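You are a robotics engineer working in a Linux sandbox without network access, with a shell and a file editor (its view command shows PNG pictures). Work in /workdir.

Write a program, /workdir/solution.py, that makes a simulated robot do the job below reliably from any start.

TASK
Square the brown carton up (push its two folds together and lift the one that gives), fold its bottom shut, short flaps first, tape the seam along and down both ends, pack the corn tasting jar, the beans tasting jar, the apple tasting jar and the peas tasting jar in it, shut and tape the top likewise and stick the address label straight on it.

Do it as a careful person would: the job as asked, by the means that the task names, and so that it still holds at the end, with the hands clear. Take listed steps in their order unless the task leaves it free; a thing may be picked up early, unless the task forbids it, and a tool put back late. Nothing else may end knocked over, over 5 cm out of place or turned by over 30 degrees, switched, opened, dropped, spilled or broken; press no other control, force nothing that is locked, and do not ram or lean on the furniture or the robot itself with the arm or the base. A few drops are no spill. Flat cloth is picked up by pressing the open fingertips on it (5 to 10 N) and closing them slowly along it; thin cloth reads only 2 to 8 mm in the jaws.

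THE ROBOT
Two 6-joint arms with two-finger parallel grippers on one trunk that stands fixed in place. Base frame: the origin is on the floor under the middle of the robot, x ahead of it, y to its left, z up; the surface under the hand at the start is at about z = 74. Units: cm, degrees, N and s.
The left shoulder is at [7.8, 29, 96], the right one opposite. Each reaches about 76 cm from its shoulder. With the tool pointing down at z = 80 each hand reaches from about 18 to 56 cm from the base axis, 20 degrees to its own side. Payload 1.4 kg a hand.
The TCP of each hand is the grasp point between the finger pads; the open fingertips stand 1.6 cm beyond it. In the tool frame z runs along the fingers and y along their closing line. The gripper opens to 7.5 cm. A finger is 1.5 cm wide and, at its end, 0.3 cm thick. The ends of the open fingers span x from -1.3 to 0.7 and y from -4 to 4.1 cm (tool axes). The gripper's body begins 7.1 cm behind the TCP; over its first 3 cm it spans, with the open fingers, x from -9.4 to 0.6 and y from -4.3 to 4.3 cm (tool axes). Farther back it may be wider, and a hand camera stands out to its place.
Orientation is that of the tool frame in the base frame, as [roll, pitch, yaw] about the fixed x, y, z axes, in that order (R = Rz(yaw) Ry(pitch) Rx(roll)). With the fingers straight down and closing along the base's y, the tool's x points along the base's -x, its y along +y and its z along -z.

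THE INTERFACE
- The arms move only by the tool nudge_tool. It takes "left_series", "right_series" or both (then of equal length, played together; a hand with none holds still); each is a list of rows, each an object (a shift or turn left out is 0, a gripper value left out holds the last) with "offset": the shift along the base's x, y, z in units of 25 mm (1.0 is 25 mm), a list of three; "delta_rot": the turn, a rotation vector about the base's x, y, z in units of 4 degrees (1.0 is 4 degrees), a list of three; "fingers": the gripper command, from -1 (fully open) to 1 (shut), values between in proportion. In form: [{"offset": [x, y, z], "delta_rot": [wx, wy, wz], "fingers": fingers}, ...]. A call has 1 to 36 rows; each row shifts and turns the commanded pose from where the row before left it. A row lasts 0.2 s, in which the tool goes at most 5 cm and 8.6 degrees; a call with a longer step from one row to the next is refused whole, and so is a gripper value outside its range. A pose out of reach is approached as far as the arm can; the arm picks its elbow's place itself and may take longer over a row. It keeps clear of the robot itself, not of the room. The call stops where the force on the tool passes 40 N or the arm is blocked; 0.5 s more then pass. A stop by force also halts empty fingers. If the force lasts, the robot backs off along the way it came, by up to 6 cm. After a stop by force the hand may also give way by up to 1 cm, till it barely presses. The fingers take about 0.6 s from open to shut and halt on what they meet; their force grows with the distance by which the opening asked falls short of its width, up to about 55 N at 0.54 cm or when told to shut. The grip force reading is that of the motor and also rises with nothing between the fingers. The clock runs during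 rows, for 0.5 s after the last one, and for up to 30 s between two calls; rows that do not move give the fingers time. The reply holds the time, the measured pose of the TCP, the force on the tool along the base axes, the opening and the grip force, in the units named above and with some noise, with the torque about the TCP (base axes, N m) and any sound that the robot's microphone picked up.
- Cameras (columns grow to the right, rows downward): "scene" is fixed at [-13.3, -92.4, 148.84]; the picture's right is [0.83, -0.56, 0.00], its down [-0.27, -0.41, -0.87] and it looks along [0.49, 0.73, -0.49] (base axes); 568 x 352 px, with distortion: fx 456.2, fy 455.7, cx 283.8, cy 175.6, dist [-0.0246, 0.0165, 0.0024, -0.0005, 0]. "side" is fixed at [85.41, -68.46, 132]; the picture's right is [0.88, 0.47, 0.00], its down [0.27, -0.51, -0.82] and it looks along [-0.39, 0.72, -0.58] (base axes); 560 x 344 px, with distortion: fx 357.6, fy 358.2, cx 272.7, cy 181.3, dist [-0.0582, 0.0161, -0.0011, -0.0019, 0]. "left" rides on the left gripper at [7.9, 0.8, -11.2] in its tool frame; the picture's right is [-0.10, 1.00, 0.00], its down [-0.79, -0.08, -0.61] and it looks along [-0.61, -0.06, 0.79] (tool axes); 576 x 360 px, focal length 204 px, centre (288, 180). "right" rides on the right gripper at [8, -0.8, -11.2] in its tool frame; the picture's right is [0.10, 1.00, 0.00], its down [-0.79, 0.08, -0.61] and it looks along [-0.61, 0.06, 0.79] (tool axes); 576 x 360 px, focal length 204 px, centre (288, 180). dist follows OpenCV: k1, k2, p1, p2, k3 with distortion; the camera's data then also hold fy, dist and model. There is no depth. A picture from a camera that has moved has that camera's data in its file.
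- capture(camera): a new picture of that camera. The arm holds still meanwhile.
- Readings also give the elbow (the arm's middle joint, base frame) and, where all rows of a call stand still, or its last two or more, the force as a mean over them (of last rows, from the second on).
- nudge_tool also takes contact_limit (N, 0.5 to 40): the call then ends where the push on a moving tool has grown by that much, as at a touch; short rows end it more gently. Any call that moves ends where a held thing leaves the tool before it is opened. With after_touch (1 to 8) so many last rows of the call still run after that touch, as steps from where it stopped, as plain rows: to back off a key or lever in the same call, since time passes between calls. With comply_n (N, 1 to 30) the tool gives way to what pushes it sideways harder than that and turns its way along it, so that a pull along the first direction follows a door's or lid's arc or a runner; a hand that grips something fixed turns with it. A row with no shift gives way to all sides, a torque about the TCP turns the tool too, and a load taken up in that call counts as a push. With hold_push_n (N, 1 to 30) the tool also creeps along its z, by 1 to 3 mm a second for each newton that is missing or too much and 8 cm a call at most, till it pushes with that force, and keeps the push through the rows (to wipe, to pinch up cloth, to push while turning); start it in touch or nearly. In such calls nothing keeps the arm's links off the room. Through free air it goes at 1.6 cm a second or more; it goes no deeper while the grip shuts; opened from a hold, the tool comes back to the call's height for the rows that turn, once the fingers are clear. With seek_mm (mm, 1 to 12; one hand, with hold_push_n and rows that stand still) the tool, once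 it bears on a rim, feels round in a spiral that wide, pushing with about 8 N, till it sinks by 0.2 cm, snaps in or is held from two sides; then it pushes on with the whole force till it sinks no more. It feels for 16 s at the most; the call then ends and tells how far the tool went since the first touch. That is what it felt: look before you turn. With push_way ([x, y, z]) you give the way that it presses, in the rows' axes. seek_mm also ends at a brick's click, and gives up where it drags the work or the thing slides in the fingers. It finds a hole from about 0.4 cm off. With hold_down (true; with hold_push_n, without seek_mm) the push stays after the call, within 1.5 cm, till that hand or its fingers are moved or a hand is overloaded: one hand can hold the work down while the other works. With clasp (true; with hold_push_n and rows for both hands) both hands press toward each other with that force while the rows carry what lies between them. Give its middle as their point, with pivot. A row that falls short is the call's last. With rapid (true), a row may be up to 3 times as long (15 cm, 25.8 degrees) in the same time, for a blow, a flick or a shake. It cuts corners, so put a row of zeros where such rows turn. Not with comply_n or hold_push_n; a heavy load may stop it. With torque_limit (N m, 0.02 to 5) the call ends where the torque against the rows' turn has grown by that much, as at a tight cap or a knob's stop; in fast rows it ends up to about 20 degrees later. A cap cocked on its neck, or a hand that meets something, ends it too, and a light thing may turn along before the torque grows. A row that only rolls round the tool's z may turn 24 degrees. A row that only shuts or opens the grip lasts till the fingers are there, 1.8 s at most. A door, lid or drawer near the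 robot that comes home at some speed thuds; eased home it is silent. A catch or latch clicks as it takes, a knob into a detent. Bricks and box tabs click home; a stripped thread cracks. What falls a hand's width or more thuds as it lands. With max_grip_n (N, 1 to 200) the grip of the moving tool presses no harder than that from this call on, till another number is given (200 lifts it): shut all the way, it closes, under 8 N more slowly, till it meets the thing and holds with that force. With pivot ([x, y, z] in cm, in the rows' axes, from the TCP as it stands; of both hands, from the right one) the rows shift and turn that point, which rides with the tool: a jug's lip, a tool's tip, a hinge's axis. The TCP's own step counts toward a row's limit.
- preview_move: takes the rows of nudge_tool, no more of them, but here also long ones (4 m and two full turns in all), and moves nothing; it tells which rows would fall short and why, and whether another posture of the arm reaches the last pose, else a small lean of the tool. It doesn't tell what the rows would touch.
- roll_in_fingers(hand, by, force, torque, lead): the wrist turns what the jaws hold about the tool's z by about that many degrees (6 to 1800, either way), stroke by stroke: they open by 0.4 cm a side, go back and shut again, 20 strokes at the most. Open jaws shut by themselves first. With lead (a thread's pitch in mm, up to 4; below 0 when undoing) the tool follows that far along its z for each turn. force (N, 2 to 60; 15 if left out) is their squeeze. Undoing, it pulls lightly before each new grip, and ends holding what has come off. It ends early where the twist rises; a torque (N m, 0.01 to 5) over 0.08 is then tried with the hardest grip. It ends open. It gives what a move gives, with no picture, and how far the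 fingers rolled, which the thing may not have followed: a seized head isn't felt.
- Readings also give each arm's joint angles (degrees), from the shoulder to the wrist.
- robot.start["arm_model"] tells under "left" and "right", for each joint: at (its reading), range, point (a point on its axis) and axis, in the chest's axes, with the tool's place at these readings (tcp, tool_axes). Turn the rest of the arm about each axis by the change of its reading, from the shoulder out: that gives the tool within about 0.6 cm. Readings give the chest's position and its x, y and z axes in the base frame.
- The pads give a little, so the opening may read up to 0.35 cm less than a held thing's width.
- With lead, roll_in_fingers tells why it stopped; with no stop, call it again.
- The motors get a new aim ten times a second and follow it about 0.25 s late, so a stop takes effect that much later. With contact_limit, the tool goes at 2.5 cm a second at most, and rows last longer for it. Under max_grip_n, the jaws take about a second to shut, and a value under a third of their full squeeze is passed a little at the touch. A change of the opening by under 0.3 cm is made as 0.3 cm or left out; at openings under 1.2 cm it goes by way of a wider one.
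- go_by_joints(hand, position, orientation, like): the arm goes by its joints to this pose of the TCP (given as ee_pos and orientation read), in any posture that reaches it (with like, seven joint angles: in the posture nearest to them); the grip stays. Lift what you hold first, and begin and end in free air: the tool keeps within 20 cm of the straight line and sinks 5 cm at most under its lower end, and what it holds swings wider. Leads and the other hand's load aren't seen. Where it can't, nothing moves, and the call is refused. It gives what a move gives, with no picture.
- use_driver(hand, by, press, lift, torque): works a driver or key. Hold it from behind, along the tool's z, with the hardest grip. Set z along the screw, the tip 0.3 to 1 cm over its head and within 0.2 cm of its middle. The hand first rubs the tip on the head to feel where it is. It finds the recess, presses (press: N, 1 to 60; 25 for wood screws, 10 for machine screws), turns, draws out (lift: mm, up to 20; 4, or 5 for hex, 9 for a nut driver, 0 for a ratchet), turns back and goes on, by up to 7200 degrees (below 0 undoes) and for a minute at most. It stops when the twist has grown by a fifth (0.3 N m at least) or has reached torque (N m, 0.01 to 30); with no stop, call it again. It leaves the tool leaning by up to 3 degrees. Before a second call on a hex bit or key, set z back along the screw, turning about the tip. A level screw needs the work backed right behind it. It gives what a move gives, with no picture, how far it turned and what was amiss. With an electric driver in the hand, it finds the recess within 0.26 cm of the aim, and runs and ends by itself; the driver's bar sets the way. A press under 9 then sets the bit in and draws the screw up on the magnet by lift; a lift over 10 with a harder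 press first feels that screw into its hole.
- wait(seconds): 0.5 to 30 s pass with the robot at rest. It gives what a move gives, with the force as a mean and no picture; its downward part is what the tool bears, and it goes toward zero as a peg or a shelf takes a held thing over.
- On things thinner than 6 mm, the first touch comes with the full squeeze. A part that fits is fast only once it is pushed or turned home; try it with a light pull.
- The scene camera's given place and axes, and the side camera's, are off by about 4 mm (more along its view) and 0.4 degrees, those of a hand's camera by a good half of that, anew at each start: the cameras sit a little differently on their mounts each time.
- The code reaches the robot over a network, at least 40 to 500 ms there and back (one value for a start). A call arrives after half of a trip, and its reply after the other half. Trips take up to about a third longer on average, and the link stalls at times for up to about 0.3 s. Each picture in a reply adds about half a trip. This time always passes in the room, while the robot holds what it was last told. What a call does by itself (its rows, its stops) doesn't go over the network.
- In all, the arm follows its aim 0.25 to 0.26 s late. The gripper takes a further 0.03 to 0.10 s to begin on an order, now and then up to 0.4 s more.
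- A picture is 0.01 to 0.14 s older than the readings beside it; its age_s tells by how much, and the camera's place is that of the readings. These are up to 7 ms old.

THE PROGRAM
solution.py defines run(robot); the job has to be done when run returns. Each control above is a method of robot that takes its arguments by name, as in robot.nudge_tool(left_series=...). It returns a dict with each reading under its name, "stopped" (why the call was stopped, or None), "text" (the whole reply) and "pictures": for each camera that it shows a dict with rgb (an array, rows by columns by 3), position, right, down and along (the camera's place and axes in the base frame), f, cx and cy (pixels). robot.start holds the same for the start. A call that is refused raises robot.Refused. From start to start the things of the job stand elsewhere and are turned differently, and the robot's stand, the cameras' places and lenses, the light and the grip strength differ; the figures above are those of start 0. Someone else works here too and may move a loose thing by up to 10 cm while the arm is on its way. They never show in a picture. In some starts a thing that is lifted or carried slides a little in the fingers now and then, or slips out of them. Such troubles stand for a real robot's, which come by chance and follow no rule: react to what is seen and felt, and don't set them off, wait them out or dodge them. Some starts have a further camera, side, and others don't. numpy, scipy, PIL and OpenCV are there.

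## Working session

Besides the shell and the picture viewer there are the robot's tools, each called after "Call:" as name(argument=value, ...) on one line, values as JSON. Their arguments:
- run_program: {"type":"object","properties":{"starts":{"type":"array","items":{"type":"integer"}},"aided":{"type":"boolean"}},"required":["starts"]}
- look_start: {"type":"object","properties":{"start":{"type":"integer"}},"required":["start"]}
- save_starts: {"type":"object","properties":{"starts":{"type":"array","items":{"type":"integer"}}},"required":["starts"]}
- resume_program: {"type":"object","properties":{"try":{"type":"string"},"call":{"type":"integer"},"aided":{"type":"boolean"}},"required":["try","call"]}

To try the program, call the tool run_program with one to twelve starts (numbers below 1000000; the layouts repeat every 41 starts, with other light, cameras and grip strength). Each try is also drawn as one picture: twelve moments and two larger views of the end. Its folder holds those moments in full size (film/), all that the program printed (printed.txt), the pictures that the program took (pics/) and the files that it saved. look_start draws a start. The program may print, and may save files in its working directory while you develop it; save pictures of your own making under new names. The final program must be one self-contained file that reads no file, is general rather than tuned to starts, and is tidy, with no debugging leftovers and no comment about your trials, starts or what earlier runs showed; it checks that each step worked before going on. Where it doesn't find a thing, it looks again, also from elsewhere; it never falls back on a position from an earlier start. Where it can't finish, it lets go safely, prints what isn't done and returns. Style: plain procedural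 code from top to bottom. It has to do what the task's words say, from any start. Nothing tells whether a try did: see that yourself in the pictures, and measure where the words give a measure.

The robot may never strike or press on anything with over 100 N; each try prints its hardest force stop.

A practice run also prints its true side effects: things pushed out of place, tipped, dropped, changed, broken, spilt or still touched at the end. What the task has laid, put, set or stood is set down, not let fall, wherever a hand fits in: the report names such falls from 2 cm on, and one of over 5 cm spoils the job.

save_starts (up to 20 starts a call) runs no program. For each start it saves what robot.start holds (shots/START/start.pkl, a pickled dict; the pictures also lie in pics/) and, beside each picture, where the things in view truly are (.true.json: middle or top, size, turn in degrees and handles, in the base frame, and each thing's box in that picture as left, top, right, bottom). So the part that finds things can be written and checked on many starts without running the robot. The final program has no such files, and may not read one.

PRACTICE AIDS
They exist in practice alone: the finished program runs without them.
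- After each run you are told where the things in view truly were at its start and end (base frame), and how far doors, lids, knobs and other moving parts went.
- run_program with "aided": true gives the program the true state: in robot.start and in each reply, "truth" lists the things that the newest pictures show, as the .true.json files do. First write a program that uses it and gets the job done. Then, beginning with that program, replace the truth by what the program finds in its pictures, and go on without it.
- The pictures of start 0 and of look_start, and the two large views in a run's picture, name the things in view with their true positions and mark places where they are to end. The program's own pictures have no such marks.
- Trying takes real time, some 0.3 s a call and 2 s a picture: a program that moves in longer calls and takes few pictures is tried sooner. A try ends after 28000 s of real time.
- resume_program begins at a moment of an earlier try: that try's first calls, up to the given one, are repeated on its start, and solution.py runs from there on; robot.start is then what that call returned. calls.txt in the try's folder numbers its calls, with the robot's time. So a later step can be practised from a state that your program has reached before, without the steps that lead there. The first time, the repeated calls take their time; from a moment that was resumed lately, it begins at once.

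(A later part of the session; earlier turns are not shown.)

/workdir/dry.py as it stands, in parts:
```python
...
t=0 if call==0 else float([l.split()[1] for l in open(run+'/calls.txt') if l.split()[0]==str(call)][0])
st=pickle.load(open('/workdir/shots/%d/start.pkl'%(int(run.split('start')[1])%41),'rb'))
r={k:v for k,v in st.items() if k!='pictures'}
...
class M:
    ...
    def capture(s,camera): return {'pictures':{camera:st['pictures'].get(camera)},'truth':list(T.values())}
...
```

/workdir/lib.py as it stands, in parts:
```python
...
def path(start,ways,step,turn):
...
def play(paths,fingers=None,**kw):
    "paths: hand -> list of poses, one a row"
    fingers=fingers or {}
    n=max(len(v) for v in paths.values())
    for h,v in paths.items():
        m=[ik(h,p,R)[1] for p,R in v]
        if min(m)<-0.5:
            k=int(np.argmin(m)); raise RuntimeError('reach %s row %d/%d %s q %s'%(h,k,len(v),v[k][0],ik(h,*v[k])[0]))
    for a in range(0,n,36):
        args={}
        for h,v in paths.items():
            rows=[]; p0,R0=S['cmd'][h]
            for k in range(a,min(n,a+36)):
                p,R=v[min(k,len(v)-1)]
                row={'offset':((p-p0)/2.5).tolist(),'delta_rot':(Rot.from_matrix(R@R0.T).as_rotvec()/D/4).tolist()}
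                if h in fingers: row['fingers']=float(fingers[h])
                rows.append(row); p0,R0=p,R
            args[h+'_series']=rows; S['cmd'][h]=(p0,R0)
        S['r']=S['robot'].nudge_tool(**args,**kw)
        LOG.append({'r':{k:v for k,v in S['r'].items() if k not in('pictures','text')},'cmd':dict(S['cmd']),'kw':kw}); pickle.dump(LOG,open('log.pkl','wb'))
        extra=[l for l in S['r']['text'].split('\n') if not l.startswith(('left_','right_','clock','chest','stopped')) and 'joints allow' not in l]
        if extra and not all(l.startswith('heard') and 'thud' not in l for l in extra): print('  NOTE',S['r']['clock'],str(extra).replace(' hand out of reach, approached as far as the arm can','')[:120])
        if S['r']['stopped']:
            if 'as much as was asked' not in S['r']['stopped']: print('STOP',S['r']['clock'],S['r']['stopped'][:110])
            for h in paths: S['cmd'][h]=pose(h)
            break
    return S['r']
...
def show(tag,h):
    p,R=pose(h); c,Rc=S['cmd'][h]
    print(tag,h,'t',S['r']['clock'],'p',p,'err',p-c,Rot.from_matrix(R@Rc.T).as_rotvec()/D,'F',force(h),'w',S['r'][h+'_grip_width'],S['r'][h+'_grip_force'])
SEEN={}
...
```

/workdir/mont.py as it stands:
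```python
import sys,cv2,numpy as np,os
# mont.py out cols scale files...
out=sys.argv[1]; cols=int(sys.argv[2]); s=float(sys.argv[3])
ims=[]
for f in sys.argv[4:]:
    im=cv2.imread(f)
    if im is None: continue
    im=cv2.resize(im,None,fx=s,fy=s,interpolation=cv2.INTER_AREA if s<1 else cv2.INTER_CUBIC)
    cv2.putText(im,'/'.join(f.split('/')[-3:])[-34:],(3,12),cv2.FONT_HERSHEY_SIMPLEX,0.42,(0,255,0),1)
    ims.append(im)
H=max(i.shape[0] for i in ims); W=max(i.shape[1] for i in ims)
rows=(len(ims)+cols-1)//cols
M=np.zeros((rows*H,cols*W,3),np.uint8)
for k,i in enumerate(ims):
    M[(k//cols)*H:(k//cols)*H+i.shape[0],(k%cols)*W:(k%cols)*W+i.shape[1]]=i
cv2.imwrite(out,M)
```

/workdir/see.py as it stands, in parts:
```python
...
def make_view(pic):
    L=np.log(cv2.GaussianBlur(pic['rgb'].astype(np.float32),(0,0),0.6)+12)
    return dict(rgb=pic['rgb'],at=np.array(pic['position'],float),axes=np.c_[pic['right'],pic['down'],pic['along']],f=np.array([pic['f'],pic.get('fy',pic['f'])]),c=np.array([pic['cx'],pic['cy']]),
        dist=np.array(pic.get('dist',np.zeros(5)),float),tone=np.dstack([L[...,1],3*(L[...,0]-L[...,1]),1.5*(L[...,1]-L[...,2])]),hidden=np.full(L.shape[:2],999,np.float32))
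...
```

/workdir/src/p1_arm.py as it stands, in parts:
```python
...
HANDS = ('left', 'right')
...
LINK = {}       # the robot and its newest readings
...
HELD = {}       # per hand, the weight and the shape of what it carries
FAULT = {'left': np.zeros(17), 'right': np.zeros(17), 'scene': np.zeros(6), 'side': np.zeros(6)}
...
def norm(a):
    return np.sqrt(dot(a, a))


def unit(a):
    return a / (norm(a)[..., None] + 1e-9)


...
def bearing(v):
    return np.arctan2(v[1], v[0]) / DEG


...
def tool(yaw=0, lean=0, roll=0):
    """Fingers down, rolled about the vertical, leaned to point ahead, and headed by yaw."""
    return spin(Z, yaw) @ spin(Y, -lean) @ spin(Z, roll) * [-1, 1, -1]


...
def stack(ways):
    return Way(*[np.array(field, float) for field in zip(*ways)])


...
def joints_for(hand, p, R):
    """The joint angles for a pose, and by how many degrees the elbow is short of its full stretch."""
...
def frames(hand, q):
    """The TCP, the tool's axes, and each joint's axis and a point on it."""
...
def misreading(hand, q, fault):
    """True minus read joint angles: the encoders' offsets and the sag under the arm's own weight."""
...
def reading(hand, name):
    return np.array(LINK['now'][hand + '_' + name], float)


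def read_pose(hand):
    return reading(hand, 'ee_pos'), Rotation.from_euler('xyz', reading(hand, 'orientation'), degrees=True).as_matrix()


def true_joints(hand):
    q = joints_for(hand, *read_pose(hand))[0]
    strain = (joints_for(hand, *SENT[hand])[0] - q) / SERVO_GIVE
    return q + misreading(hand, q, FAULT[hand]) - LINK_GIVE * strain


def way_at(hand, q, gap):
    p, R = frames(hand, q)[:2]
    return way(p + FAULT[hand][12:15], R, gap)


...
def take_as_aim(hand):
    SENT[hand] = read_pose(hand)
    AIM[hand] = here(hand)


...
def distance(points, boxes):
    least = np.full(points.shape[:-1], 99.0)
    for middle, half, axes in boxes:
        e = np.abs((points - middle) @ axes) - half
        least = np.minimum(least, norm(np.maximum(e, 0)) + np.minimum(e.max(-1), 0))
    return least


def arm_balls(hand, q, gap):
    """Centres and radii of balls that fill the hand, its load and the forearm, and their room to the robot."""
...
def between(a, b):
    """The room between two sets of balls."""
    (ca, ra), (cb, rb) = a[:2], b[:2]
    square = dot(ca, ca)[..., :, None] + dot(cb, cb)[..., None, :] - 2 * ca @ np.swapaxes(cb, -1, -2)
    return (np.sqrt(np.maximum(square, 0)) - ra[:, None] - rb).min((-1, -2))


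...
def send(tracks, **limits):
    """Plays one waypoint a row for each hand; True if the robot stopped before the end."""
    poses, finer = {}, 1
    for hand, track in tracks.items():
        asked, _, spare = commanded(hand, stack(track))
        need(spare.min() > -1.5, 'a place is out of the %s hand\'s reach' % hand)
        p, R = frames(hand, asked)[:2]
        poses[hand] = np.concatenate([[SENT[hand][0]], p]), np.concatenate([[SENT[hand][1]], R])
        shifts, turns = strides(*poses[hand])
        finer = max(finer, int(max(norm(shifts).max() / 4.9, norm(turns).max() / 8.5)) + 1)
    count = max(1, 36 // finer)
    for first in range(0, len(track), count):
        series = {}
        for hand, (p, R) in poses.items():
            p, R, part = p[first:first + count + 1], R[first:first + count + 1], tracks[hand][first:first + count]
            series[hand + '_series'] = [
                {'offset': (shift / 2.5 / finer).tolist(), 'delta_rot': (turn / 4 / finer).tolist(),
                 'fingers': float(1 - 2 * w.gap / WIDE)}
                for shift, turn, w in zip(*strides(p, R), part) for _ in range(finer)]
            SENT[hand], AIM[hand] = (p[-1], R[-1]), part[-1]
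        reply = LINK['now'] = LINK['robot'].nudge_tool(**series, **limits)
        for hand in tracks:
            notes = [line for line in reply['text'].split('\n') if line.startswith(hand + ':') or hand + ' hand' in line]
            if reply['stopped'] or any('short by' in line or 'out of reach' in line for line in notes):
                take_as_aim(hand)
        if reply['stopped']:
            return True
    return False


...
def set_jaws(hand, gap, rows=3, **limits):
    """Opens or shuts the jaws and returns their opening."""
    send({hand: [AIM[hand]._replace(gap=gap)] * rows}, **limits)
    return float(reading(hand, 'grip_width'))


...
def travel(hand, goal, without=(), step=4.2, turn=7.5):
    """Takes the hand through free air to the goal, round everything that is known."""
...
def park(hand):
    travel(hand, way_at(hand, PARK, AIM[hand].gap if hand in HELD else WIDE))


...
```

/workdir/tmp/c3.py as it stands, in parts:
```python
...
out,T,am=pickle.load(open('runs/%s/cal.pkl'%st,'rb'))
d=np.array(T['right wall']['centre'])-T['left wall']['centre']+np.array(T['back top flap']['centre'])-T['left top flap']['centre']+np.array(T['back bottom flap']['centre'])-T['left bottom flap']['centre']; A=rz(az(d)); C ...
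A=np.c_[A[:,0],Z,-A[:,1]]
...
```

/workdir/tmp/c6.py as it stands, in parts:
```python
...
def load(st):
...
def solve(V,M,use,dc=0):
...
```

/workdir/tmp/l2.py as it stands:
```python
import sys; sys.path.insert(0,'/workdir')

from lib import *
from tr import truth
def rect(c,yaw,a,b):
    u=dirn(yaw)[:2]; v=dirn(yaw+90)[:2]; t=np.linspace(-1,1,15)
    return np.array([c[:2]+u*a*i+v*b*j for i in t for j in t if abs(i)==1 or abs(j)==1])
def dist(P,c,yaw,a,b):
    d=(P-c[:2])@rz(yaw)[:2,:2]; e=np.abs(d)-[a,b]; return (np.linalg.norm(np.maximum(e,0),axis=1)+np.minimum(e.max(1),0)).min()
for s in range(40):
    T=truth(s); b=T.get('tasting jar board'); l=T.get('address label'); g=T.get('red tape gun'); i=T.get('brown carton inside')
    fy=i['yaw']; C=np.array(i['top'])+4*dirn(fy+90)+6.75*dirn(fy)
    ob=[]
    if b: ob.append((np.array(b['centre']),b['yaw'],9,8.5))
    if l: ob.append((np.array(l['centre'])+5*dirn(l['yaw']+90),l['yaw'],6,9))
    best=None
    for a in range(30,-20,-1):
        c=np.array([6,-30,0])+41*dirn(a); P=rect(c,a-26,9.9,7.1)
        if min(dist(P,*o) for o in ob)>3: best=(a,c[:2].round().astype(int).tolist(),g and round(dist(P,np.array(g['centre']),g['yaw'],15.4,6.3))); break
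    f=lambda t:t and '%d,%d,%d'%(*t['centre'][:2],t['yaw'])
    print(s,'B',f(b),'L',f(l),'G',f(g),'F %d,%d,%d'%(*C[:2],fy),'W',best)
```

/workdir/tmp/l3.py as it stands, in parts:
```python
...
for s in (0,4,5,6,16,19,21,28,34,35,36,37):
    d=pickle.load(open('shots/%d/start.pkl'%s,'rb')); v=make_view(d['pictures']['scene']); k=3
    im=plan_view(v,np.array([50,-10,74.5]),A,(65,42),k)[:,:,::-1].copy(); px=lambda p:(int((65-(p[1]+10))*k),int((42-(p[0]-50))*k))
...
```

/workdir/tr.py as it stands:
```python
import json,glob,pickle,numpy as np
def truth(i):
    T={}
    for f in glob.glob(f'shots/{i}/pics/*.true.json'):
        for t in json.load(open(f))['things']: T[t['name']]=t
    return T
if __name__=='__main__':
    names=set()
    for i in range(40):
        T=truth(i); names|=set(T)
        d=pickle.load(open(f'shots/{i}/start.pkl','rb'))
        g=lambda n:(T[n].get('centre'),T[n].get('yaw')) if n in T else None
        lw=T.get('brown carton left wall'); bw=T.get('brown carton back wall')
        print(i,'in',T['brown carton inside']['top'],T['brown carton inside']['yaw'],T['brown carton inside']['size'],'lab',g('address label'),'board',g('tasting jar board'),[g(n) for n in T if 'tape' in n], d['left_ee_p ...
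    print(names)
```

View /workdir/start0/pics/000_scene.png

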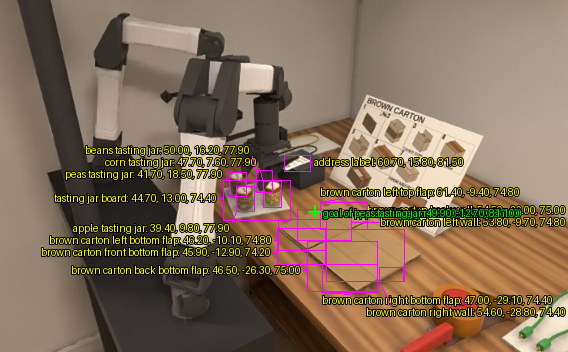

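```bash
cd /workdir && ls runs/015_start13 runs/025_start13 && for r in 015 025 039; do echo "### $r"; cat runs/${r}_start13/solution.py 2>/dev/null; cat runs/${r}_start13/printed.txt | cut -c1-170 | head -24; done; sed -n 1,200p kin.py | grep -n "def pressing" -A10
```

```text
runs/015_start13:
calls.txt
film.png
log.pkl
printed.txt
solution.py

runs/025_start13:
calls.txt
film.png
log.pkl
printed.txt
solution.py
truth.pkl
### 015
import sys; sys.path.insert(0,'/workdir')
from lib import *
def run(robot):
    init(robot)
    z={}
    cap('scene'); T=S['truth']
    i=T['inside']; a=i['yaw']*D; yaw=i['yaw']
    ex=np.array([np.cos(a),np.sin(a),0]); ey=np.array([-ex[1],ex[0],0])
    C=np.array([*i['top'][:2],74])+4*ey
    P={'left':C-9.5*ex,'right':C+23*ex}; sg={'left':1,'right':-1}
    R={'left':tool(yaw,25,90),'right':tool(yaw+180,25,-90)}
    tip={h:1.6*R[h][:,2] for h in R}
    both(*[[(P[h]-sg[h]*2*ex+6*Z-tip[h],R[h]),(P[h]-sg[h]*2*ex+1.2*Z-tip[h],R[h])] for h in P],f={'left':1,'right':1})
    for h in P:
        touch(h,[0,0,-3],4); z[h]=pose(h)[0][2]
    base={h:np.array([*(P[h]-sg[h]*0.35*ex-tip[h])[:2],z[h]+dz]) for h,dz in (('left',0.1),('right',0.7))}
    both(*[[(base[h]-sg[h]*ex,R[h]),(base[h],R[h])] for h in P],step=0.5)
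    def at(t):
        F=np.interp(t,[2,10,30,60],[22,20,10,6])
        d=(19+13.5*np.cos(t*D))*ex+13.5*np.sin(t*D)*Z; d/=np.linalg.norm(d)
        RL=tool(yaw,np.interp(t,[60,130],[25,55]),90)
        pl=base['left']+tip['left']-1.6*RL[:,2]
        pr=base['right']+13.5*((np.cos(t*D)-1)*ex+(np.sin(t*D)-np.sin(2*D))*Z)
        return pressing('left',pl+ex*0.036*F,RL,(d@ex)*ex*F),pressing('right',pr-d*0.036*F,R['right'],-d*F)
    def arc(ts):
        W=[at(t) for t in ts]
        return both([w[0] for w in W],[w[1] for w in W],step=0.8,turn=2)
    arc([2])
    for a0,a1 in [(2,10),(10,30),(30,60),(60,90),(90,110),(110,130)]:
        r=arc(np.arange(a0+2,a1+1,2.)); print(brief('left'),brief('right'),end=' '); cstate('a%d'%a1,'scene')
    rel('right',ex*6+Z*5,step=1); rel('right',ex*14+2*Z,step=1); cstate('released','scene')
    S['r']=robot.wait(seconds=10); cstate('later','scene')
    S['r']=robot.wait(seconds=30); cstate('later','scene')
l p[35.4  3.5 76. ] F[-1. 14.  3.] r p[ 34.  -29.4  77.6] F[  2. -12.  -1.] a10 bbf=0 btf=0 bw=177 fbf=0 ftf=0 lbf=0 ltf=0 lw=2 | C ([35.0, -6.0, 74.6], -93.0, 2) in ([31
l p[35.5  3.9 75.9] F[ 2.  6. -0.] r p[ 34.3 -28.6  81.8] F[-0. -8.  1.] a30 bbf=0 btf=0 bw=177 fbf=0 ftf=0 lbf=0 ltf=0 lw=2 | C ([35.0, -5.7, 75.8], -92.0, 10) in ([31.1
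l p[35.4  4.2 75.8] F[-1.  4. -1.] r p[ 34.5 -23.5  86.9] F[-0. -3.  0.] a60 bbf=0 btf=0 bw=124 fbf=0 ftf=0 lbf=0 ltf=0 lw=55 rtf=0 | C ([35.0, -5.8, 74.2], -93.0, 0) in 
l p[35.5  4.4 75.7] F[-1.  5.  4.] r p[ 34.7 -16.1  89.3] F[-0. -2.  5.] a90 bbf=0 btf=0 bw=89 ftf=0 lbf=0 ltf=0 lw=90 rtf=0 rw=90 | C ([34.9, -5.9, 74.3], -93.0, 1) in (
l p[35.5  4.5 75.5] F[1. 3. 2.] r p[ 34.7 -11.3  88.5] F[ 0. -1.  5.] a110 bbf=0 btf=0 bw=67 ftf=0 lbf=0 ltf=2 lw=112 rtf=0 rw=112 | C ([34.9, -6.1, 74.4], -93.0, 1) in (
l p[35.4  4.6 75.4] F[ 2.  3. -2.] r p[34.7 -8.2 86.3] F[ -1. -11.  19.] a130 bbf=0 btf=0 bw=45 lbf=0 ltf=3 lw=135 rbf=0 rtf=0 rw=135 | C ([34.4, -7.3, 74.9], -94.0, 4) i
released bw=99 fbf=0 ftf=0 lbf=0 ltf=1 lw=80 rbf=0 rtf=0 rw=80 | C ([34.7, -6.6, 74.2], -93.0, 0) in ([30.7, -6.4, 81.1], -93.0)
later bw=99 fbf=0 ftf=0 lbf=0 ltf=1 lw=80 rbf=0 rtf=0 rw=80 | C ([34.7, -6.6, 74.2], -93.0, 0) in ([30.7, -6.4, 81.1], -93.0)
later bw=99 fbf=0 ftf=0 lbf=0 ltf=1 lw=80 rbf=0 rtf=0 rw=80 | C ([34.7, -6.6, 74.2], -93.0, 0) in ([30.7, -6.4, 81.1], -93.0)
### 025
import sys; sys.path.insert(0,'/workdir')
from lib import *
def run(robot):
    init(robot)
    go('left',(pose('left')[0]+np.array([-3,1,1]),None),(pose('left')[0]+np.array([-3,3,16]),None))
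    jgo(left=[([30,24,97],tool())],f={'left':-1})
    O,a,b,c=carton('start'); yaw=az(c)
    piv=O+6.8*b-4.55*c+a*1.2; out=-c
    R=tool(yaw,55,90)
    g=piv+out*2.5+1.2*Z
    jgo(right=[([26,-20,98],tool(yaw,30,90)),(g+out*6.5+2.5*Z,R)],f={'right':-1}); go('right',(g,R),step=1.5); carton('around'); grip('right',1,6,max_grip_n=20); show('pinch','right'); carton('pinched')
    for a,dz,dx in ((40,4,2),(20,6,5),(0,8,8)):
        go('right',(g+dz*Z+c*dx,tool(yaw,a,90)),step=1,turn=4); print(brief('right'),end=''); carton('a%d'%a)
    go('right',([41,-15,96],tool(10)),step=2,turn=6); carton('yawed')
    touch('right',[0,0,-6],2.5); show('down','right'); carton('down')
start O [34.6 -7.7 81. ] a [-0.05 -1.   -0.  ] c [ 1.   -0.05 -0.  ] sh 80 B: l0 r0 b0 T: r0 b0
around O [34.6 -7.7 81. ] a [-0.05 -1.   -0.  ] c [ 1.   -0.05  0.  ] sh 80 B: l0 r0 f0 b0 T: l1 r0 b0
pinch right t 60.1 p [28.03 -8.93 90.07] err [ 0.54 -0.39  1.05] [-0.89 -2.95 -1.02] F [-0.7  0.7  2.3] w 0.35 18.6
pinched O [35.4 -7.9 81.3] a [-0.06 -1.   -0.  ] c [ 1.   -0.06 -0.07] sh 78 B: l0 r0 f0 b-24 T: l1 r0 b0
r p[30.  -8.8 93.7] F[ 0. -1.  1.]a40 O [35.  -7.2 83.3] a [-0.06 -1.   -0.  ] c [ 0.95 -0.06 -0.3 ] sh 75 B: l0 r0 f0 b-27 T: r0 b0
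r p[33.2 -9.  95.7] F[ 0. -1.  1.]a20 O [35.9 -7.1 84.5] a [-0.08 -1.   -0.  ] c [ 0.89 -0.07 -0.45] sh 73 B: l0 r0 f0 b-37 T: r0 b0
r p[35.6 -9.  97.1] F[-2. -1. -3.]a0 O [31.  -5.8 87.3] a [-0.07 -1.   -0.  ] c [ 0.3  -0.02 -0.95] sh 69 B: l0 r0 f0 b-16 T: r0 b0
yawed O [41.4 -9.4 86.7] a [-0.98 -0.18  0.  ] c [ 0.04 -0.23 -0.97] sh 80 B: l0 r0 f0 b-13 T: r0 b0
down right t 70.6 p [ 40.48 -15.15  96.15] err [0. 0. 0.] [0. 0. 0.] F [-0.8 -0.1 -0.8] w 0.3 16.9
down O [41.4 -9.4 86.7] a [-0.99 -0.17 -0.  ] c [ 0.04 -0.23 -0.97] sh 79 B: l0 r0 f0 b-13 T: r0 b0
### 039
import sys; sys.path.insert(0,'/workdir')
from lib import *
from k2 import gunpose
def run(robot):
    init(robot)
    rel('left',[0,0,-0.6]); O,a,b,c=carton('held'); print(force('left'))
    c=np.array([40.4,-43.9,76.9]); A=rz(-4)
    h=c+A@[-6,-1.85,-0.8]; R=tool(-4,30)
    jgo(right=[([32,-36,92],R),(h-R[:,2]*10,R)],f={'right':-0.3})
    go('right',(h,None),step=1.5); grip('right',1,6,max_grip_n=200); rel('right',Z*18,step=2)
    top=90.1; phi=180; t=dirn(phi); C=np.array([O[0],O[1],top])
    def G(s,dz,lam): return gunpose(C+t*s+Z*(dz+0.0),phi,lam,60)
    jgo(right=[([30,-36,104],None),G(-13,7,35)],turn=6); go('right',G(-13,-3,25),step=1)
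    def look(tag,cams=('side','scene')):
        for c in cams: cap(c); g=S['truth'].get('red tape gun'); g and print(' gun',c,g['centre'],g['yaw'],g['tilt'],end='')
        print(); print(tag,brief('right'),S['r']['right_wrist_torque'],brief('left'),[n for n in S['truth'] if 'tape' in n or 'seam' in n])
    look('before',('side','scene','right','left'))
    carton('before')
held O [ 47.5 -11.5  85.4] a [-1. -0.  0.] c [-0.  0. -1.] sh 87 B: l94 r93 f85 b85 T: r0 f0 b4
[-0.4  1.3  6.8]
 gun side [58.7, -12.2, 100.4] -8.0 87 gun scene [58.7, -12.2, 100.4] -8.0 87 gun right [58.7, -12.2, 100.4] -8.0 87 gun left [58.7, -12.2, 100.4] -8.0 87
before r p[ 54.9 -11.  105.6] F[-3.  1. -5.] [0.09, 0.14, 0.02] l p[ 39.5 -11.6  92.1] F[0. 0. 7.] ['red tape gun']
before O [ 47.5 -11.5  85.4] a [-1. -0. -0.] c [ 0.  0. -1.] sh 87 B: l94 r93 f86 b86 T: r0 b4
62:def pressing(h,p,R,F,at=None):
63-    "the pose to command so that the tool stays at p,R while it pushes with F"
64-    q=ik(h,p,R)[0]
65-    if q is None: return p,R
66-    _,_,ax,pt=fk(h,q)
67-    at=p if at is None else at
68-    tau=np.einsum('ij,ij->i',ax,np.cross((at-pt)/100,F))
69-    return fk(h,q+tau/KQ)[:2]
70-if __name__=='__main__':
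71-    import pickle
72-    d=pickle.load(open('shots/0/start.pkl','rb'))
```

```bash
cd /workdir && python3 tmp/l2.py && python3 mont.py tmp/m.png 3 0.8 shots/{3,9,21}/pics/000_scene.png shots/{3,9,21}/pics/000_right.png shots/{3,9,21}/pics/000_left.png
```

```text
0 B 44,13,75 L 60,15,-85 G None F 54,-19,-87 W (30, [42, -10], None)
1 B 36,15,-171 L 52,4,-99 G None F 39,-33,-58 W (26, [43, -12], None)
2 B 42,23,-170 L 57,15,-86 G None F 45,-11,-93 W (30, [42, -10], None)
3 B 33,10,91 L 49,12,-108 G None F 37,-22,-67 W (30, [42, -10], None)
4 B 39,31,13 L 55,15,-82 G 44,-42,17 F 49,-15,-89 W (30, [42, -10], 17)
5 B 47,10,-102 L 63,8,-93 G None F 52,-23,-101 W (28, [42, -11], None)
6 B 31,19,11 L 46,16,-91 G None F 31,-8,-128 W (30, [42, -10], None)
7 B 39,17,-91 L 56,12,-79 G None F 42,-14,-77 W (30, [42, -10], None)
8 B 36,23,125 L 53,15,-88 G None F 50,-17,-66 W (30, [42, -10], None)
9 B 36,25,-100 L 51,14,-93 G None F 36,-15,-117 W (30, [42, -10], None)
10 B 42,20,179 L 56,12,-97 G None F 44,-17,-142 W (30, [42, -10], None)
11 B 32,20,-95 L 51,8,-113 G None F 38,-18,-53 W (30, [42, -10], None)
12 B 35,18,90 L 49,17,-91 G None F 46,-20,-100 W (30, [42, -10], None)
13 B 26,31,-96 L 45,21,-101 G None F 32,-5,-92 W (30, [42, -10], None)
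14 B 33,20,-88 L 48,13,-113 G None F 42,-22,-87 W (30, [42, -10], None)
15 B 31,19,82 L 47,18,-91 G None F 43,-19,-58 W (30, [42, -10], None)
16 B 37,19,63 L 55,8,-78 G 38,-44,-15 F 35,-16,-132 W (30, [42, -10], 18)
17 B 33,17,86 L 51,8,-75 G None F 41,-29,-74 W (30, [42, -10], None)
18 B 37,12,-180 L 53,8,-100 G None F 36,-24,-101 W (30, [42, -10], None)
19 B 31,12,7 L 47,0,-83 G None F 37,-31,-99 W (17, [45, -18], None)
20 B 49,8,-99 L 64,4,-81 G None F 51,-25,-60 W (26, [43, -12], None)
21 B 39,0,-99 L 54,2,-86 G None F 44,-30,-123 W (14, [46, -20], None)
22 B 33,14,-94 L 47,14,-87 G None F 46,-14,-80 W (30, [42, -10], None)
23 B 39,17,-83 L 55,11,-114 G None F 47,-23,-77 W (30, [42, -10], None)
24 B 40,12,-175 L 57,14,-74 G None F 49,-17,-49 W (30, [42, -10], None)
25 B 39,15,-169 L 57,15,-68 G None F 51,-17,-67 W (30, [42, -10], None)
26 B 40,24,-171 L 56,23,-101 G None F 45,-13,-117 W (30, [42, -10], None)
27 B 35,20,-180 L 52,11,-105 G None F 42,-19,-109 W (30, [42, -10], None)
28 B 37,18,168 L 53,6,-121 G None F 40,-21,-103 W (27, [43, -11], None)
29 B 36,15,106 L 51,10,-97 G None F 36,-16,-95 W (30, [42, -10], None)
30 B 27,18,-82 L 43,17,-99 G None F 39,-15,-40 W (30, [42, -10], None)
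31 B 44,20,25 L 60,13,-90 G None F 48,-12,-115 W (30, [42, -10], None)
32 B 41,17,-1 L 58,13,-95 G None F 39,-14,-97 W (30, [42, -10], None)
33 B 36,22,-76 L 53,23,-69 G None F 44,-5,-119 W (30, [42, -10], None)
34 B 42,3,-101 L 58,5,-110 G None F 49,-29,-17 W (19, [45, -17], None)
35 B 42,21,84 L 57,9,-97 G None F 52,-21,-70 W (30, [42, -10], None)
36 B 41,29,8 L 58,23,-69 G None F 52,-7,15 W (30, [42, -10], None)
37 B 46,3,85 L 62,5,-99 G None F 48,-26,-106 W (19, [45, -17], None)
38 B 36,8,108 L 54,13,-83 G None F 46,-19,-81 W (25, [43, -13], None)
39 B 26,26,16 L 47,18,-60 G None F 42,-12,-41 W (30, [42, -10], None)
```

View /workdir/tmp/m.png

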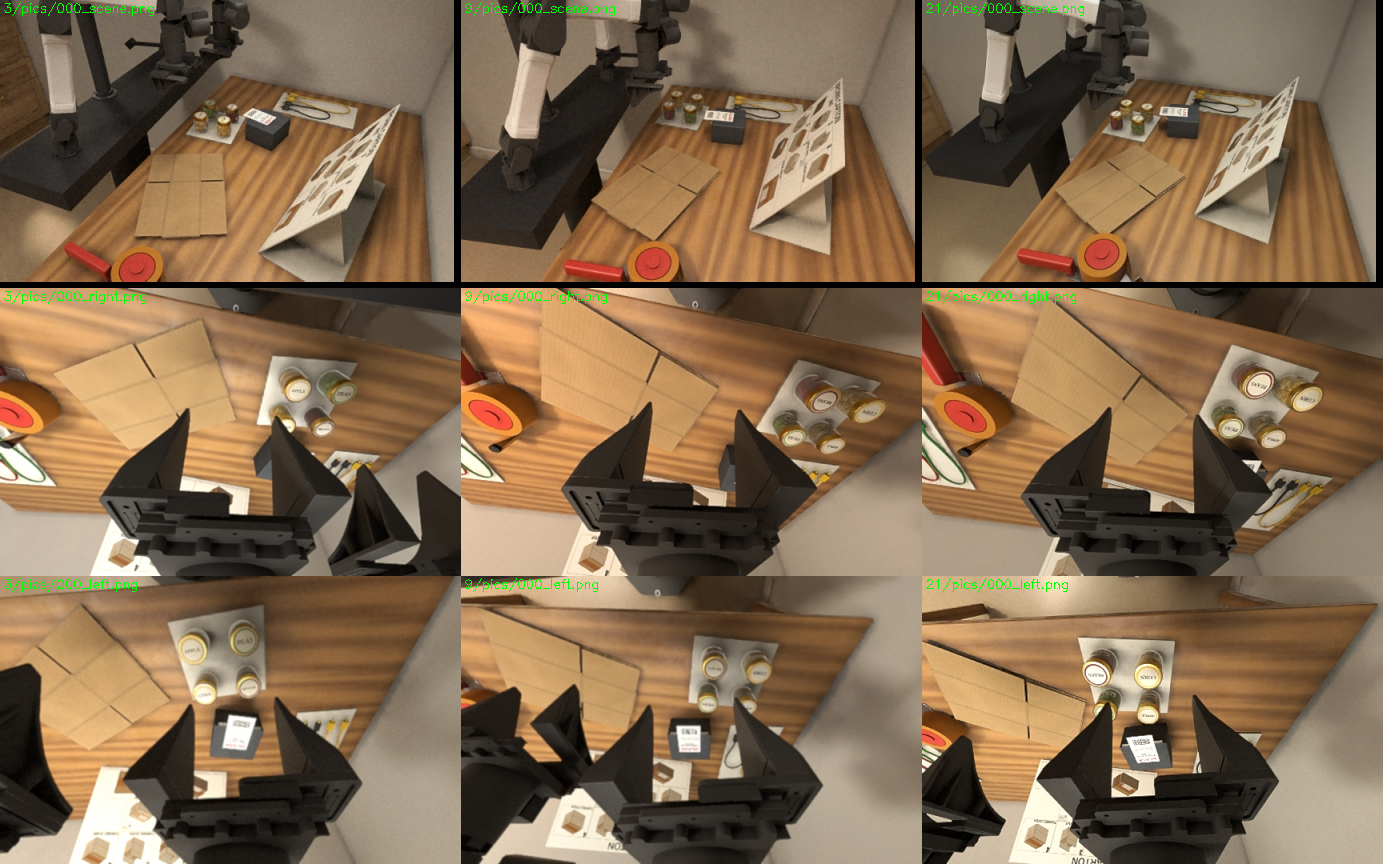

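```bash
cd /workdir && python3 - <<'E'
s=open('src/p1_arm.py').read()
old=s[s.index("        for hand in tracks:\n            notes"):s.index("        if reply['stopped']:\n            return True")]
s=s.replace(old,"""        for hand in tracks:
            if reply['stopped'] or hand + ' hand out of reach' in reply['text']:
                take_as_aim(hand)
""")
open('src/p1_arm.py','w').write(s)
E
cat > src/p2_see.py <<'E'
# ---------------------------------------------------------------- pictures

CUBE = np.array(list(product((-1, 1), repeat=3)))


def aim_views(views):
    """Sets where each picture was truly taken from."""
    for camera, fault in FAULT.items():
        own = [v for v in views if v['camera'] == camera]
        p, R, mount = np.zeros((len(own), 3)), [np.eye(3)] * len(own), fault
        if own and camera in HANDS:
            q, give = np.array([v['joints'] for v in own]).swapaxes(0, 1)
            p, R = frames(camera, q + misreading(camera, q, fault) - give)[:2]
            p, mount = p + fault[12:15], fault[6:12]
        turn = Rotation.from_rotvec(mount[:3], degrees=True).as_matrix()
        for v, origin, axes in zip(own, p, R):
            v['at'], v['axes'] = origin + axes @ (v['mount'][0] + mount[3:]), axes @ turn @ v['mount'][1]


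def project(view, points):
    d = (points - view['at']) @ view['axes']
    x, y = np.moveaxis(d[..., :2] / np.maximum(d[..., 2:], 0.3), -1, 0)
    if view['dist'].any():
        k1, k2, p1, p2, k3 = view['dist']
        r = np.minimum(x * x + y * y, 1.5)
        s = 1 + r * (k1 + r * (k2 + r * k3))
        x, y = x * s + 2 * p1 * x * y + p2 * (r + 2 * x * x), y * s + p1 * (r + 2 * y * y) + 2 * p2 * x * y
    return np.stack([x, y], -1) * view['focus'] + view['centre']


def depth(view, points):
    return (points - view['at']) @ view['axes'][:, 2]


def sample(image, pixels):
    flat = pixels.astype(np.float32).reshape(len(pixels), -1, 2)
    return cv2.remap(image, flat, None, cv2.INTER_LINEAR).reshape(pixels.shape[:-1] + image.shape[2:])


def arm_hulls(hand):
    """Sets of points whose hulls cover the arm and what it holds."""
    p, R, _, joints = frames(hand, true_joints(hand))
    half = reading(hand, 'grip_width') / 2
    finger = np.array([(0.8, -0.2, 1.8), (0.8, 0.5, 1.8), (-1.5, -0.2, 1.8), (-1.5, 0.6, 1.8), (0.8, -0.2, -7.1),
                       (0.8, 3.1, -7.1), (-9.4, -0.2, -6.5), (-9.4, 3.1, -7.1)]) + half * Y
    parts = [finger, finger * [1, -1, 1], CUBE * [5.1, max(half + 3, 4.5), 0.6] - [4.3, 0, 7.6],
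             CUBE * [5.1, 4.5, 2] - [4.3, 0, 10], CUBE * [3.6, 3.6, 4.5] - [4.4, 0, 16],
             CUBE * [5, 2.4, 2] + [5.5, 0, -11.5]]
    if hand in HELD:
        balls = HELD[hand]['balls']
        parts.append((balls[:, None, :3] + 0.8 * CUBE * balls[:, None, 3:4]).reshape(-1, 3))
    links = [np.concatenate([a + 3.4 * CUBE, b + 3.4 * CUBE]) for a, b in zip(joints[1:4], joints[2:5])]
    return [hull + FAULT[hand][12:15] for hull in [p + part @ R.T for part in parts] + links]


def look(camera):
    """Takes a picture. Its tone holds the logarithms of brightness, of red over green and of green over blue."""
    picture = LINK['robot'].capture(camera=camera)['pictures'][camera]
    at = np.array(picture['position'], float)
    axes = Rotation.from_matrix(np.c_[picture['right'], picture['down'], picture['along']]).as_matrix()
    red, green, blue = cv2.split(np.log(cv2.GaussianBlur(picture['rgb'].astype(np.float32), (0, 0), 0.6) + 12))
    view = {'camera': camera, 'rgb': picture['rgb'], 'mount': (at, axes),
            'focus': np.array([picture['f'], picture.get('fy', picture['f'])]),
            'centre': np.array([picture['cx'], picture['cy']]) - 0.5,
            'dist': np.array(picture.get('dist', np.zeros(5)), float),
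            'tone': cv2.merge([green, 3 * (red - green), 1.5 * (green - blue)]),
            'clear': np.full(red.shape, 999, np.float32)}
    if camera in HANDS:
        p, R = read_pose(camera)
        q = joints_for(camera, p, R)[0]
        view['mount'] = (at - p) @ R, R.T @ axes
        view['joints'] = q, q + misreading(camera, q, FAULT[camera]) - true_joints(camera)
    aim_views([view])
    for hull in arm_hulls('left') + arm_hulls('right'):
        ahead = depth(view, hull)
        if ahead.min() > 0.3:
            outline = cv2.convexHull(np.clip(project(view, hull), -9000, 9000).astype(np.int32))
            covered = cv2.fillConvexPoly(np.zeros(red.shape, np.uint8), outline, 1) > 0
            view['clear'][covered] = np.minimum(view['clear'][covered], ahead.mean())
    return view


def fixed_views():
    return [look(camera) for camera in ('scene', 'side') if camera in LINK['cameras']]
E
cat > build.py <<'E'
import glob
src='\n\n'.join(open(f).read().rstrip()+'\n' for f in sorted(glob.glob('/workdir/src/p*.py')))
open('/workdir/job.py','w').write(src)
print(len(src.split('\n')),'lines')
E
python3 build.py; cat shots/3/pics/000_right.json | tr -d ' \n'; echo; cat shots/3/pics/000_scene.json | tr -d ' \n'; echo; cat tmp/c7.py | head -30; python3 - <<'E'
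import pickle
d=pickle.load(open('/workdir/shots/3/start.pkl','rb'))
print({k:v for k,v in d['pictures']['right'].items() if k!='rgb'}); print(d['right_ee_pos'],d['right_orientation'])
E
```

```text
512 lines
{"position":[18.27,-8.38,109.52],"right":[-0.0993,0.9951,-0.003],"down":[0.7856,0.0802,0.6135],"along":[0.6108,0.0587,-0.7897],"f":204.5,"cx":288.0,"cy":180.0,"age_s":0.103}
{"position":[70.48,-78.95,141.49],"right":[0.9356,0.3531,0.0],"down":[0.2149,-0.5695,-0.7934],"along":[-0.2801,0.7423,-0.6087],"f":396.9,"cx":283.8,"cy":175.6,"fy":396.5,"dist":[-0.0246,0.0165,0.0024,-0.0005,0],"model":"radial","age_s":0.109}
exec(open('/workdir/tmp/c6.py').read().split("if __name__")[0])
old=cols
def cols(h,r,at,axes):
    c=old(h,r,at,axes); J=c['off'][0]; p,R=pose(h,r); q=ik(h,p,R)[0]
    c['dir']=(J*np.sign(r['dq']),.3); c['g7']=(J[:,5:]*R[2,1]*(1 if h=='right' else -1),.3)
    c['grav']=(c['grav'][0],[1e-3,.06,.1,2,2,1e-3])
    return c
for st in (3,9,13):
    V,M=pickle.load(open('tmp/m_%d.pkl'%st,'rb')); last={}
    for v in V[:-1]:
        h=v['hand']; q=np.delete(v['r'][h+'_joint angles'],2); v['r']['dq']=q-last.get(h,q); last[h]=q
    for use in (['off','mount','shift','grav','sgn'],['off','mount','shift','grav','sgn','dir','g7']):
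        th,r,A,n,_=solve(V,M,use,0.5); print(st,'in %d med %.3f'%((abs(r)<.15).sum(),np.median(abs(r[abs(r)<.6]))))
        for k in (0,n): print('   ',th[k+16:k+20],th[k+24:k+26],th[k+27:k+n])
    for dc,fs in ((0,1),(.5,1),(1,1),(.5,.995),(.5,1.005)):
        W=[dict(v,f=v['f']*(fs if v['r'] else 1)) for v in V]; r=solve(W,M,use,dc)[1]; print(dc,fs,(abs(r)<.1).sum(),end='; ')
    print()
print(V[0]['axes'].tolist(),V[0]['at'].tolist(),V[0]['r']['left_orientation'])
{'position': array([ 18.27,  -8.38, 109.52]), 'right': array([-0.0993,  0.9951, -0.003 ]), 'down': array([0.7856, 0.0802, 0.6135]), 'along': array([ 0.6108,  0.0587, -0.7897]), 'f': 204.5, 'cx': 288.0, 'cy': 180.0, 'age_s': 0.103}
[26.21, -7.81, 98.34] [-179.9, 0.1, -179.8]
```

```bash
cd /workdir && cat > tmp/sv.py <<'E'
import sys; sys.path.insert(0,'/workdir')
from job import *
import pickle
np.set_printoptions(precision=2,suppress=True,linewidth=160)
rng=np.random.default_rng(0)
def mount(h):
    s=SIDE[h]; return np.array([7.95,-0.8*s,-11.2]),Rotation.from_matrix(np.c_[[0.1*s,1,0],[-.79,.08*s,-.61],[-.61,.06*s,.79]]).as_matrix()
L=np.r_[rng.uniform([24,-3,81],[52,36,81],(14,3)),rng.uniform([43,0,81.5],[65,23,81.5],(6,3)),rng.uniform([24,-58,78],[62,-38,80],(10,3)),rng.uniform([22,-45,75],[65,5,75],(14,3)),rng.uniform([60,-40,76],[80,0,100],(5,3))]
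boxes=[box([60,0,72],[60,120,11.5]),box([80,0,90],[22,120,18])]
def info(h,q):
    def U(f,L):
        FAULT[h]=f; v=dict(camera=h,joints=(q,0*q),mount=mount(h),dist=np.zeros(5),focus=np.array([204,204.]),centre=np.array([288,180.])); aim_views([v]); FAULT[h]=np.zeros(17); return project(v,L),depth(v,L),v
    u,d,v=U(np.zeros(17),L); steep=-unit(L-v['at'])[:,2]; steep[-5:]=1
    ok=(d>5)&(u[:,0]>15)&(u[:,0]<560)&(u[:,1]>15)&((u[:,1]<150)|((abs(u[:,0]-288)>175)&(u[:,1]<340))|((abs(u[:,0]-288)<45)&(u[:,1]<235)))&(steep>0.55)
    J=np.zeros((len(L),2,34+L.size)); k=17*(h=='right')
    for i in range(17): J[:,:,k+i]=(U(np.eye(17)[i]*.01,L)[0]-u)/.01
    for i in range(3): J[np.arange(len(L)),:,34+3*np.arange(len(L))+i]=(project(v,L+np.eye(3)[i]*.01)-u)/.01
    J=J[ok].reshape(-1,J.shape[2])
    if not len(J): return None
    B=J[:,k:k+6]*0.15; W=np.linalg.cholesky(np.linalg.inv(np.eye(len(J))*.4**2+B@B.T))
    return W.T@J,ok
C=[]
for h in HANDS:
    n=0; o=arm_balls(OTHER[h],PARK,7.5)
    while n<450:
        q=np.round(rng.uniform([-25,-10,40,-40,45,-110],[75,70,130,85,135,110])/5)*5; p,R=frames(h,q)[:2]
        if not(p[2]<106 and p[0]>20 and abs(p[1])<48): continue
        c,r,own=arm_balls(h,q,7.5)
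        if own<3 or (distance(c,boxes)-r).min()<2.5 or between((c,r),o)<4: continue
        i=info(h,q)
        if i is None or i[1].sum()<10: continue
        C.append((h,q,*i)); n+=1
sg=np.r_[[.5,.5,.5,2.5,2,2],[.25]*3,[.2]*3,[.6,.4,.4],[.4,.6]]; H0=np.diag(np.r_[sg,sg,np.tile([2,2,.15],len(L)-5),[3]*15]**-2.)
G=[]
for _ in range(60):
    h=HANDS[rng.integers(2)]; p=rng.uniform([30,-35,76],[52,15,92]); R=tool(bearing(p-SHOULDER[h])+rng.normal(0,35),rng.uniform(0,60),rng.uniform(-90,90)); q=joints_for(h,p,R)[0]
    g=np.zeros((3,len(H0)))
    for i in range(17):
        f=np.eye(17)[i]*.01; g[:,17*(h=='right')+i]=(frames(h,q+misreading(h,q,f))[0]+f[12:15]-frames(h,q+misreading(h,q,0*f))[0])/.01
    w=np.exp(-norm(L-p)**2/300); w/=w.sum()
    for i in range(2): g[i,34+i::3]=-w
    G.append(g)
G=np.concatenate(G)
def score(S,seen): return np.sqrt(np.einsum('ij,jk,ik->',G,S,G,optimize=True)/60)+0.5*np.mean(np.maximum(5-seen,0)**2)/25
sel=[]
for it in range(60):
    if it>=20: sel.pop(0)
    h=HANDS[it%2]; S=np.linalg.inv(H0+sum(C[k][2].T@C[k][2] for k in sel)); seen=sum(C[k][3].astype(int) for k in sel); GS=G@S; base=(GS*G).sum()
    def sc(k):
        J=C[k][2]; A=GS@J.T; return np.sqrt((base-(A*np.linalg.solve(np.eye(len(J))+J@S@J.T,A.T).T).sum())/60)+0.5*np.mean(np.maximum(5-seen-C[k][3],0)**2)/25
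    k=min((k for k in range(len(C)) if C[k][0]==h and k not in sel),key=sc); sel.append(k)
    if it%20==19: print(sc(k),seen+C[k][3])
import itertools
for h in HANDS:
    Q=[C[k][1] for k in sel if C[k][0]==h]
    d=lambda a,b:norm((a-b)*[1.3,1.3,1.3,1,1,1]); cost=lambda o:sum(d(a,b) for a,b in zip([PARK]+o,o+[PARK]))
    for _ in range(5000):
        i,j=sorted(rng.integers(0,len(Q)+1,2)); N=Q[:i]+Q[i:j][::-1]+Q[j:]
        if cost(N)<cost(Q)+rng.exponential(10*(1-_/4000) if _<3999 else 0): Q=N
    print(h,[tuple(q.astype(int).tolist()) for q in Q]); print(frames(h,np.array(Q))[0].round().astype(int).tolist())
print(frames('right',PARK)[:2])
E
time python3 tmp/sv.py
```

```text
0.13213414199332024 [ 9  5  8  5  9  4  8  6  8  7  9  9  6  8  8  6  8  8 11  6  5  7  5  5  6  8  4  7  8  4 10  9  6  6 11 10  9  9  6  9  7  5  5 10  7  7  7  9 11]
0.1280655810519313 [10  5  9  4  9  5  6  6  8  6  8  9  6  7  6  5  9  8 11  5  4  6  5  5  5  7  5  6  7  5  9 10  6  6 10  8  7  7  6  8  5  5  5  6  6  4  7  7  9]
0.12719170779899827 [ 9  5  9  4  8  5  7  6  7  6  7  9  6  8  6  5  9  8 10  5  4  6  5  5  5  7  5  6  7  5  8  8  5  5  9  8  8  8  5  8  6  5  5  7  6  5  8  6  7]
left [(75, -5, 120, 10, 120, 90), (70, 20, 100, -5, 110, 100), (45, 35, 60, 65, 50, 100), (20, 40, 75, 80, 85, 80), (40, 50, 45, 80, 80, -35), (65, 50, 50, 70, 130, -90), (45, 25, 110, 65, 115, -55), (40, 15, 130, -25, 95, -70), (0, 25, 90, 70, 65, -100), (-20, -10, 110, 80, 55, -20)]
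[[22, -11, 104], [27, -24, 104], [31, -14, 105], [39, 12, 89], [41, 0, 92], [40, -10, 98], [31, 19, 88], [46, 4, 92], [43, 27, 91], [26, 29, 102]]
right [(-20, 5, 100, 85, 65, -40), (-20, -10, 120, 40, 90, -95), (15, 25, 115, 65, 130, -55), (55, 0, 120, 65, 130, -75), (65, -10, 130, 5, 120, -90), (55, 40, 65, 55, 85, -100), (-5, 35, 50, 85, 80, -5), (45, 35, 85, 75, 70, 100), (40, 30, 95, 10, 50, 100), (40, 25, 120, -40, 125, 100)]
[[28, -33, 99], [37, -46, 99], [32, -37, 90], [31, -19, 98], [33, -1, 104], [39, 12, 93], [47, -31, 101], [25, 3, 90], [36, 14, 98], [52, 1, 98]]
(array([ 37.21, -32.73,  95.21]), array([[-0.96,  0.09,  0.26],
       [ 0.08,  1.  , -0.02],
       [-0.26,  0.  , -0.97]]))
real	0m24.229s
user	0m28.239s
sys	0m0.088s
```

```bash
cd /workdir && cat > src/p4_find.py <<'E'
# ---------------------------------------------------------------- finding the things

# Joint angles from which the hands' cameras cover the table with the wrists turned every way.
SURVEY = {
    'left': [(-20, -10, 110, 80, 55, -20), (0, 25, 90, 70, 65, -100), (40, 15, 130, -25, 95, -70),
             (45, 25, 110, 65, 115, -55), (65, 50, 50, 70, 130, -90), (40, 50, 45, 80, 80, -35),
             (20, 40, 75, 80, 85, 80), (45, 35, 60, 65, 50, 100), (70, 20, 100, -5, 110, 100),
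             (75, -5, 120, 10, 120, 90)],
    'right': [(-20, 5, 100, 85, 65, -40), (-20, -10, 120, 40, 90, -95), (15, 25, 115, 65, 130, -55),
              (55, 0, 120, 65, 130, -75), (65, -10, 130, 5, 120, -90), (55, 40, 65, 55, 85, -100),
              (45, 35, 85, 75, 70, 100), (40, 30, 95, 10, 50, 100), (40, 25, 120, -40, 125, 100),
              (-5, 35, 50, 80, 80, -5)]}


def survey():
    SOLID['table'] = [box([60, 0, TABLE - 10], [60, 120, 10])]
    SOLID['unknown'] = [box([60, 0, 78], [60, 120, 5]), box([80, 0, 90], [22, 120, 18])]
    views = []
    park('right')
    for hand in HANDS:
        for q in SURVEY[hand]:
            travel(hand, way_at(hand, np.array(q, float), WIDE))
            views.append(look(hand))
        park(hand)
    del SOLID['unknown']
    return views + fixed_views()


def connect(robot):
    LINK.update(robot=robot, now=robot.start, cameras=list(robot.start['pictures']))
    for hand in HANDS:
        take_as_aim(hand)
E
cat > dev.py <<'E'
import sys,pickle,time,os,traceback
sys.path.insert(0,'/workdir')
import job
from job import *
np.set_printoptions(precision=2,suppress=True,linewidth=170)
TRUE={}
def tone(rgb):
    red, green, blue = cv2.split(np.log(cv2.GaussianBlur(rgb.astype(np.float32), (0, 0), 0.6) + 12))
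    return cv2.merge([green, 3 * (red - green), 1.5 * (green - blue)])
def slim(views): return [{k:(x.astype(np.float16) if k=='clear' else x) for k,x in v.items() if k!='tone'} for v in views]
def fat(views): return [dict(v,clear=v['clear'].astype(np.float32),tone=tone(v['rgb'])) for v in views]
class Spy:
    def __init__(s,robot): s.robot=robot; s.start=robot.start; s.n=0; s.note(robot.start)
    def note(s,r):
        for t in r.get('truth',[]): TRUE[t['name'].replace('brown carton ','')]=dict(t,call=s.n)
        for l in r.get('text','').split('\n'):
            if s.n and l and not l.startswith(('left_','right_','clock','chest','stopped','picture','A new','truth')) and 'joints allow' not in l and not(l.startswith('heard') and 'thud' not in l) and 'left_ee_pos' in r:
                print('  NOTE',s.n,l.replace(' hand out of reach, approached as far as the arm can','')[:110])
    def __getattr__(s,name):
        def call(**kw):
            s.n+=1; r=getattr(s.robot,name)(**kw)
            if name!='capture': r.pop('truth',None); s.moved=s.n
            s.note(r); return r
        return call
E
cat > solution.py <<'E'
import sys; sys.path.insert(0,'/workdir')
from dev import *
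def run(robot):
    connect(Spy(robot)); t=time.process_time()
    views=survey()
    pickle.dump((slim(views),TRUE),open('survey.pkl','wb')); print(LINK['now']['clock'],time.process_time()-t)
E
python3 build.py
cat > mock.py <<'E'
from dev import *
class Mock:
    def __init__(s,start=0):
        d=pickle.load(open('/workdir/shots/%d/start.pkl'%start,'rb')); s.start=d; s.t=0; s.n=0; s.w={h:7.5 for h in HANDS}
        s.P={h:(np.array(d[h+'_ee_pos']),Rotation.from_euler('xyz',d[h+'_orientation'],degrees=True)) for h in HANDS}
    def reply(s):
        r={'stopped':None,'text':'','clock':s.t}
        for h in HANDS: r.update({h+'_ee_pos':s.P[h][0],h+'_orientation':s.P[h][1].as_euler('xyz',degrees=True),h+'_grip_width':s.w[h],h+'_force':[0,0,0],h+'_wrist_torque':[0,0,0],h+'_grip_force':0})
        return r
    def nudge_tool(s,**kw):
        s.n+=1
        for h in HANDS:
            for row in kw.get(h+'_series',[]):
                assert norm(np.array(row['offset']))<=2 and norm(np.array(row['delta_rot']))<=2.15 and len(kw[h+'_series'])<=36
                s.P[h]=(s.P[h][0]+2.5*np.array(row['offset']),Rotation.from_rotvec(4*np.array(row['delta_rot']),degrees=True)*s.P[h][1]); s.w[h]=(1-row['fingers'])*3.75
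        s.t+=0.7+0.2*max(len(kw.get(h+'_series',[])) for h in HANDS); return s.reply()
    def wait(s,seconds): s.t+=seconds; return s.reply()
    def capture(s,camera): return {'pictures':s.start['pictures']}
E
cat > tmp/t.py <<'E'
import sys; sys.path.insert(0,'/workdir')
from mock import *
for s in range(0,40,4):
    AIM.clear(); m=Mock(s); connect(m); t=time.time(); survey(); print(s,round(m.t),m.n,round(time.time()-t,1),end='; ')
E
python3 tmp/t.py; df -h /workdir | tail -1
```

```text
546 lines
0 65 23 0.5; 4 64 23 0.6; 8 65 23 0.9; 12 65 23 0.4; 16 64 23 0.4; 20 63 23 0.4; 24 65 23 0.5; 28 65 23 0.5; 32 64 23 0.4; 36 66 23 0.7; /dev/vda        252G  1.8G   80G   3% /
```

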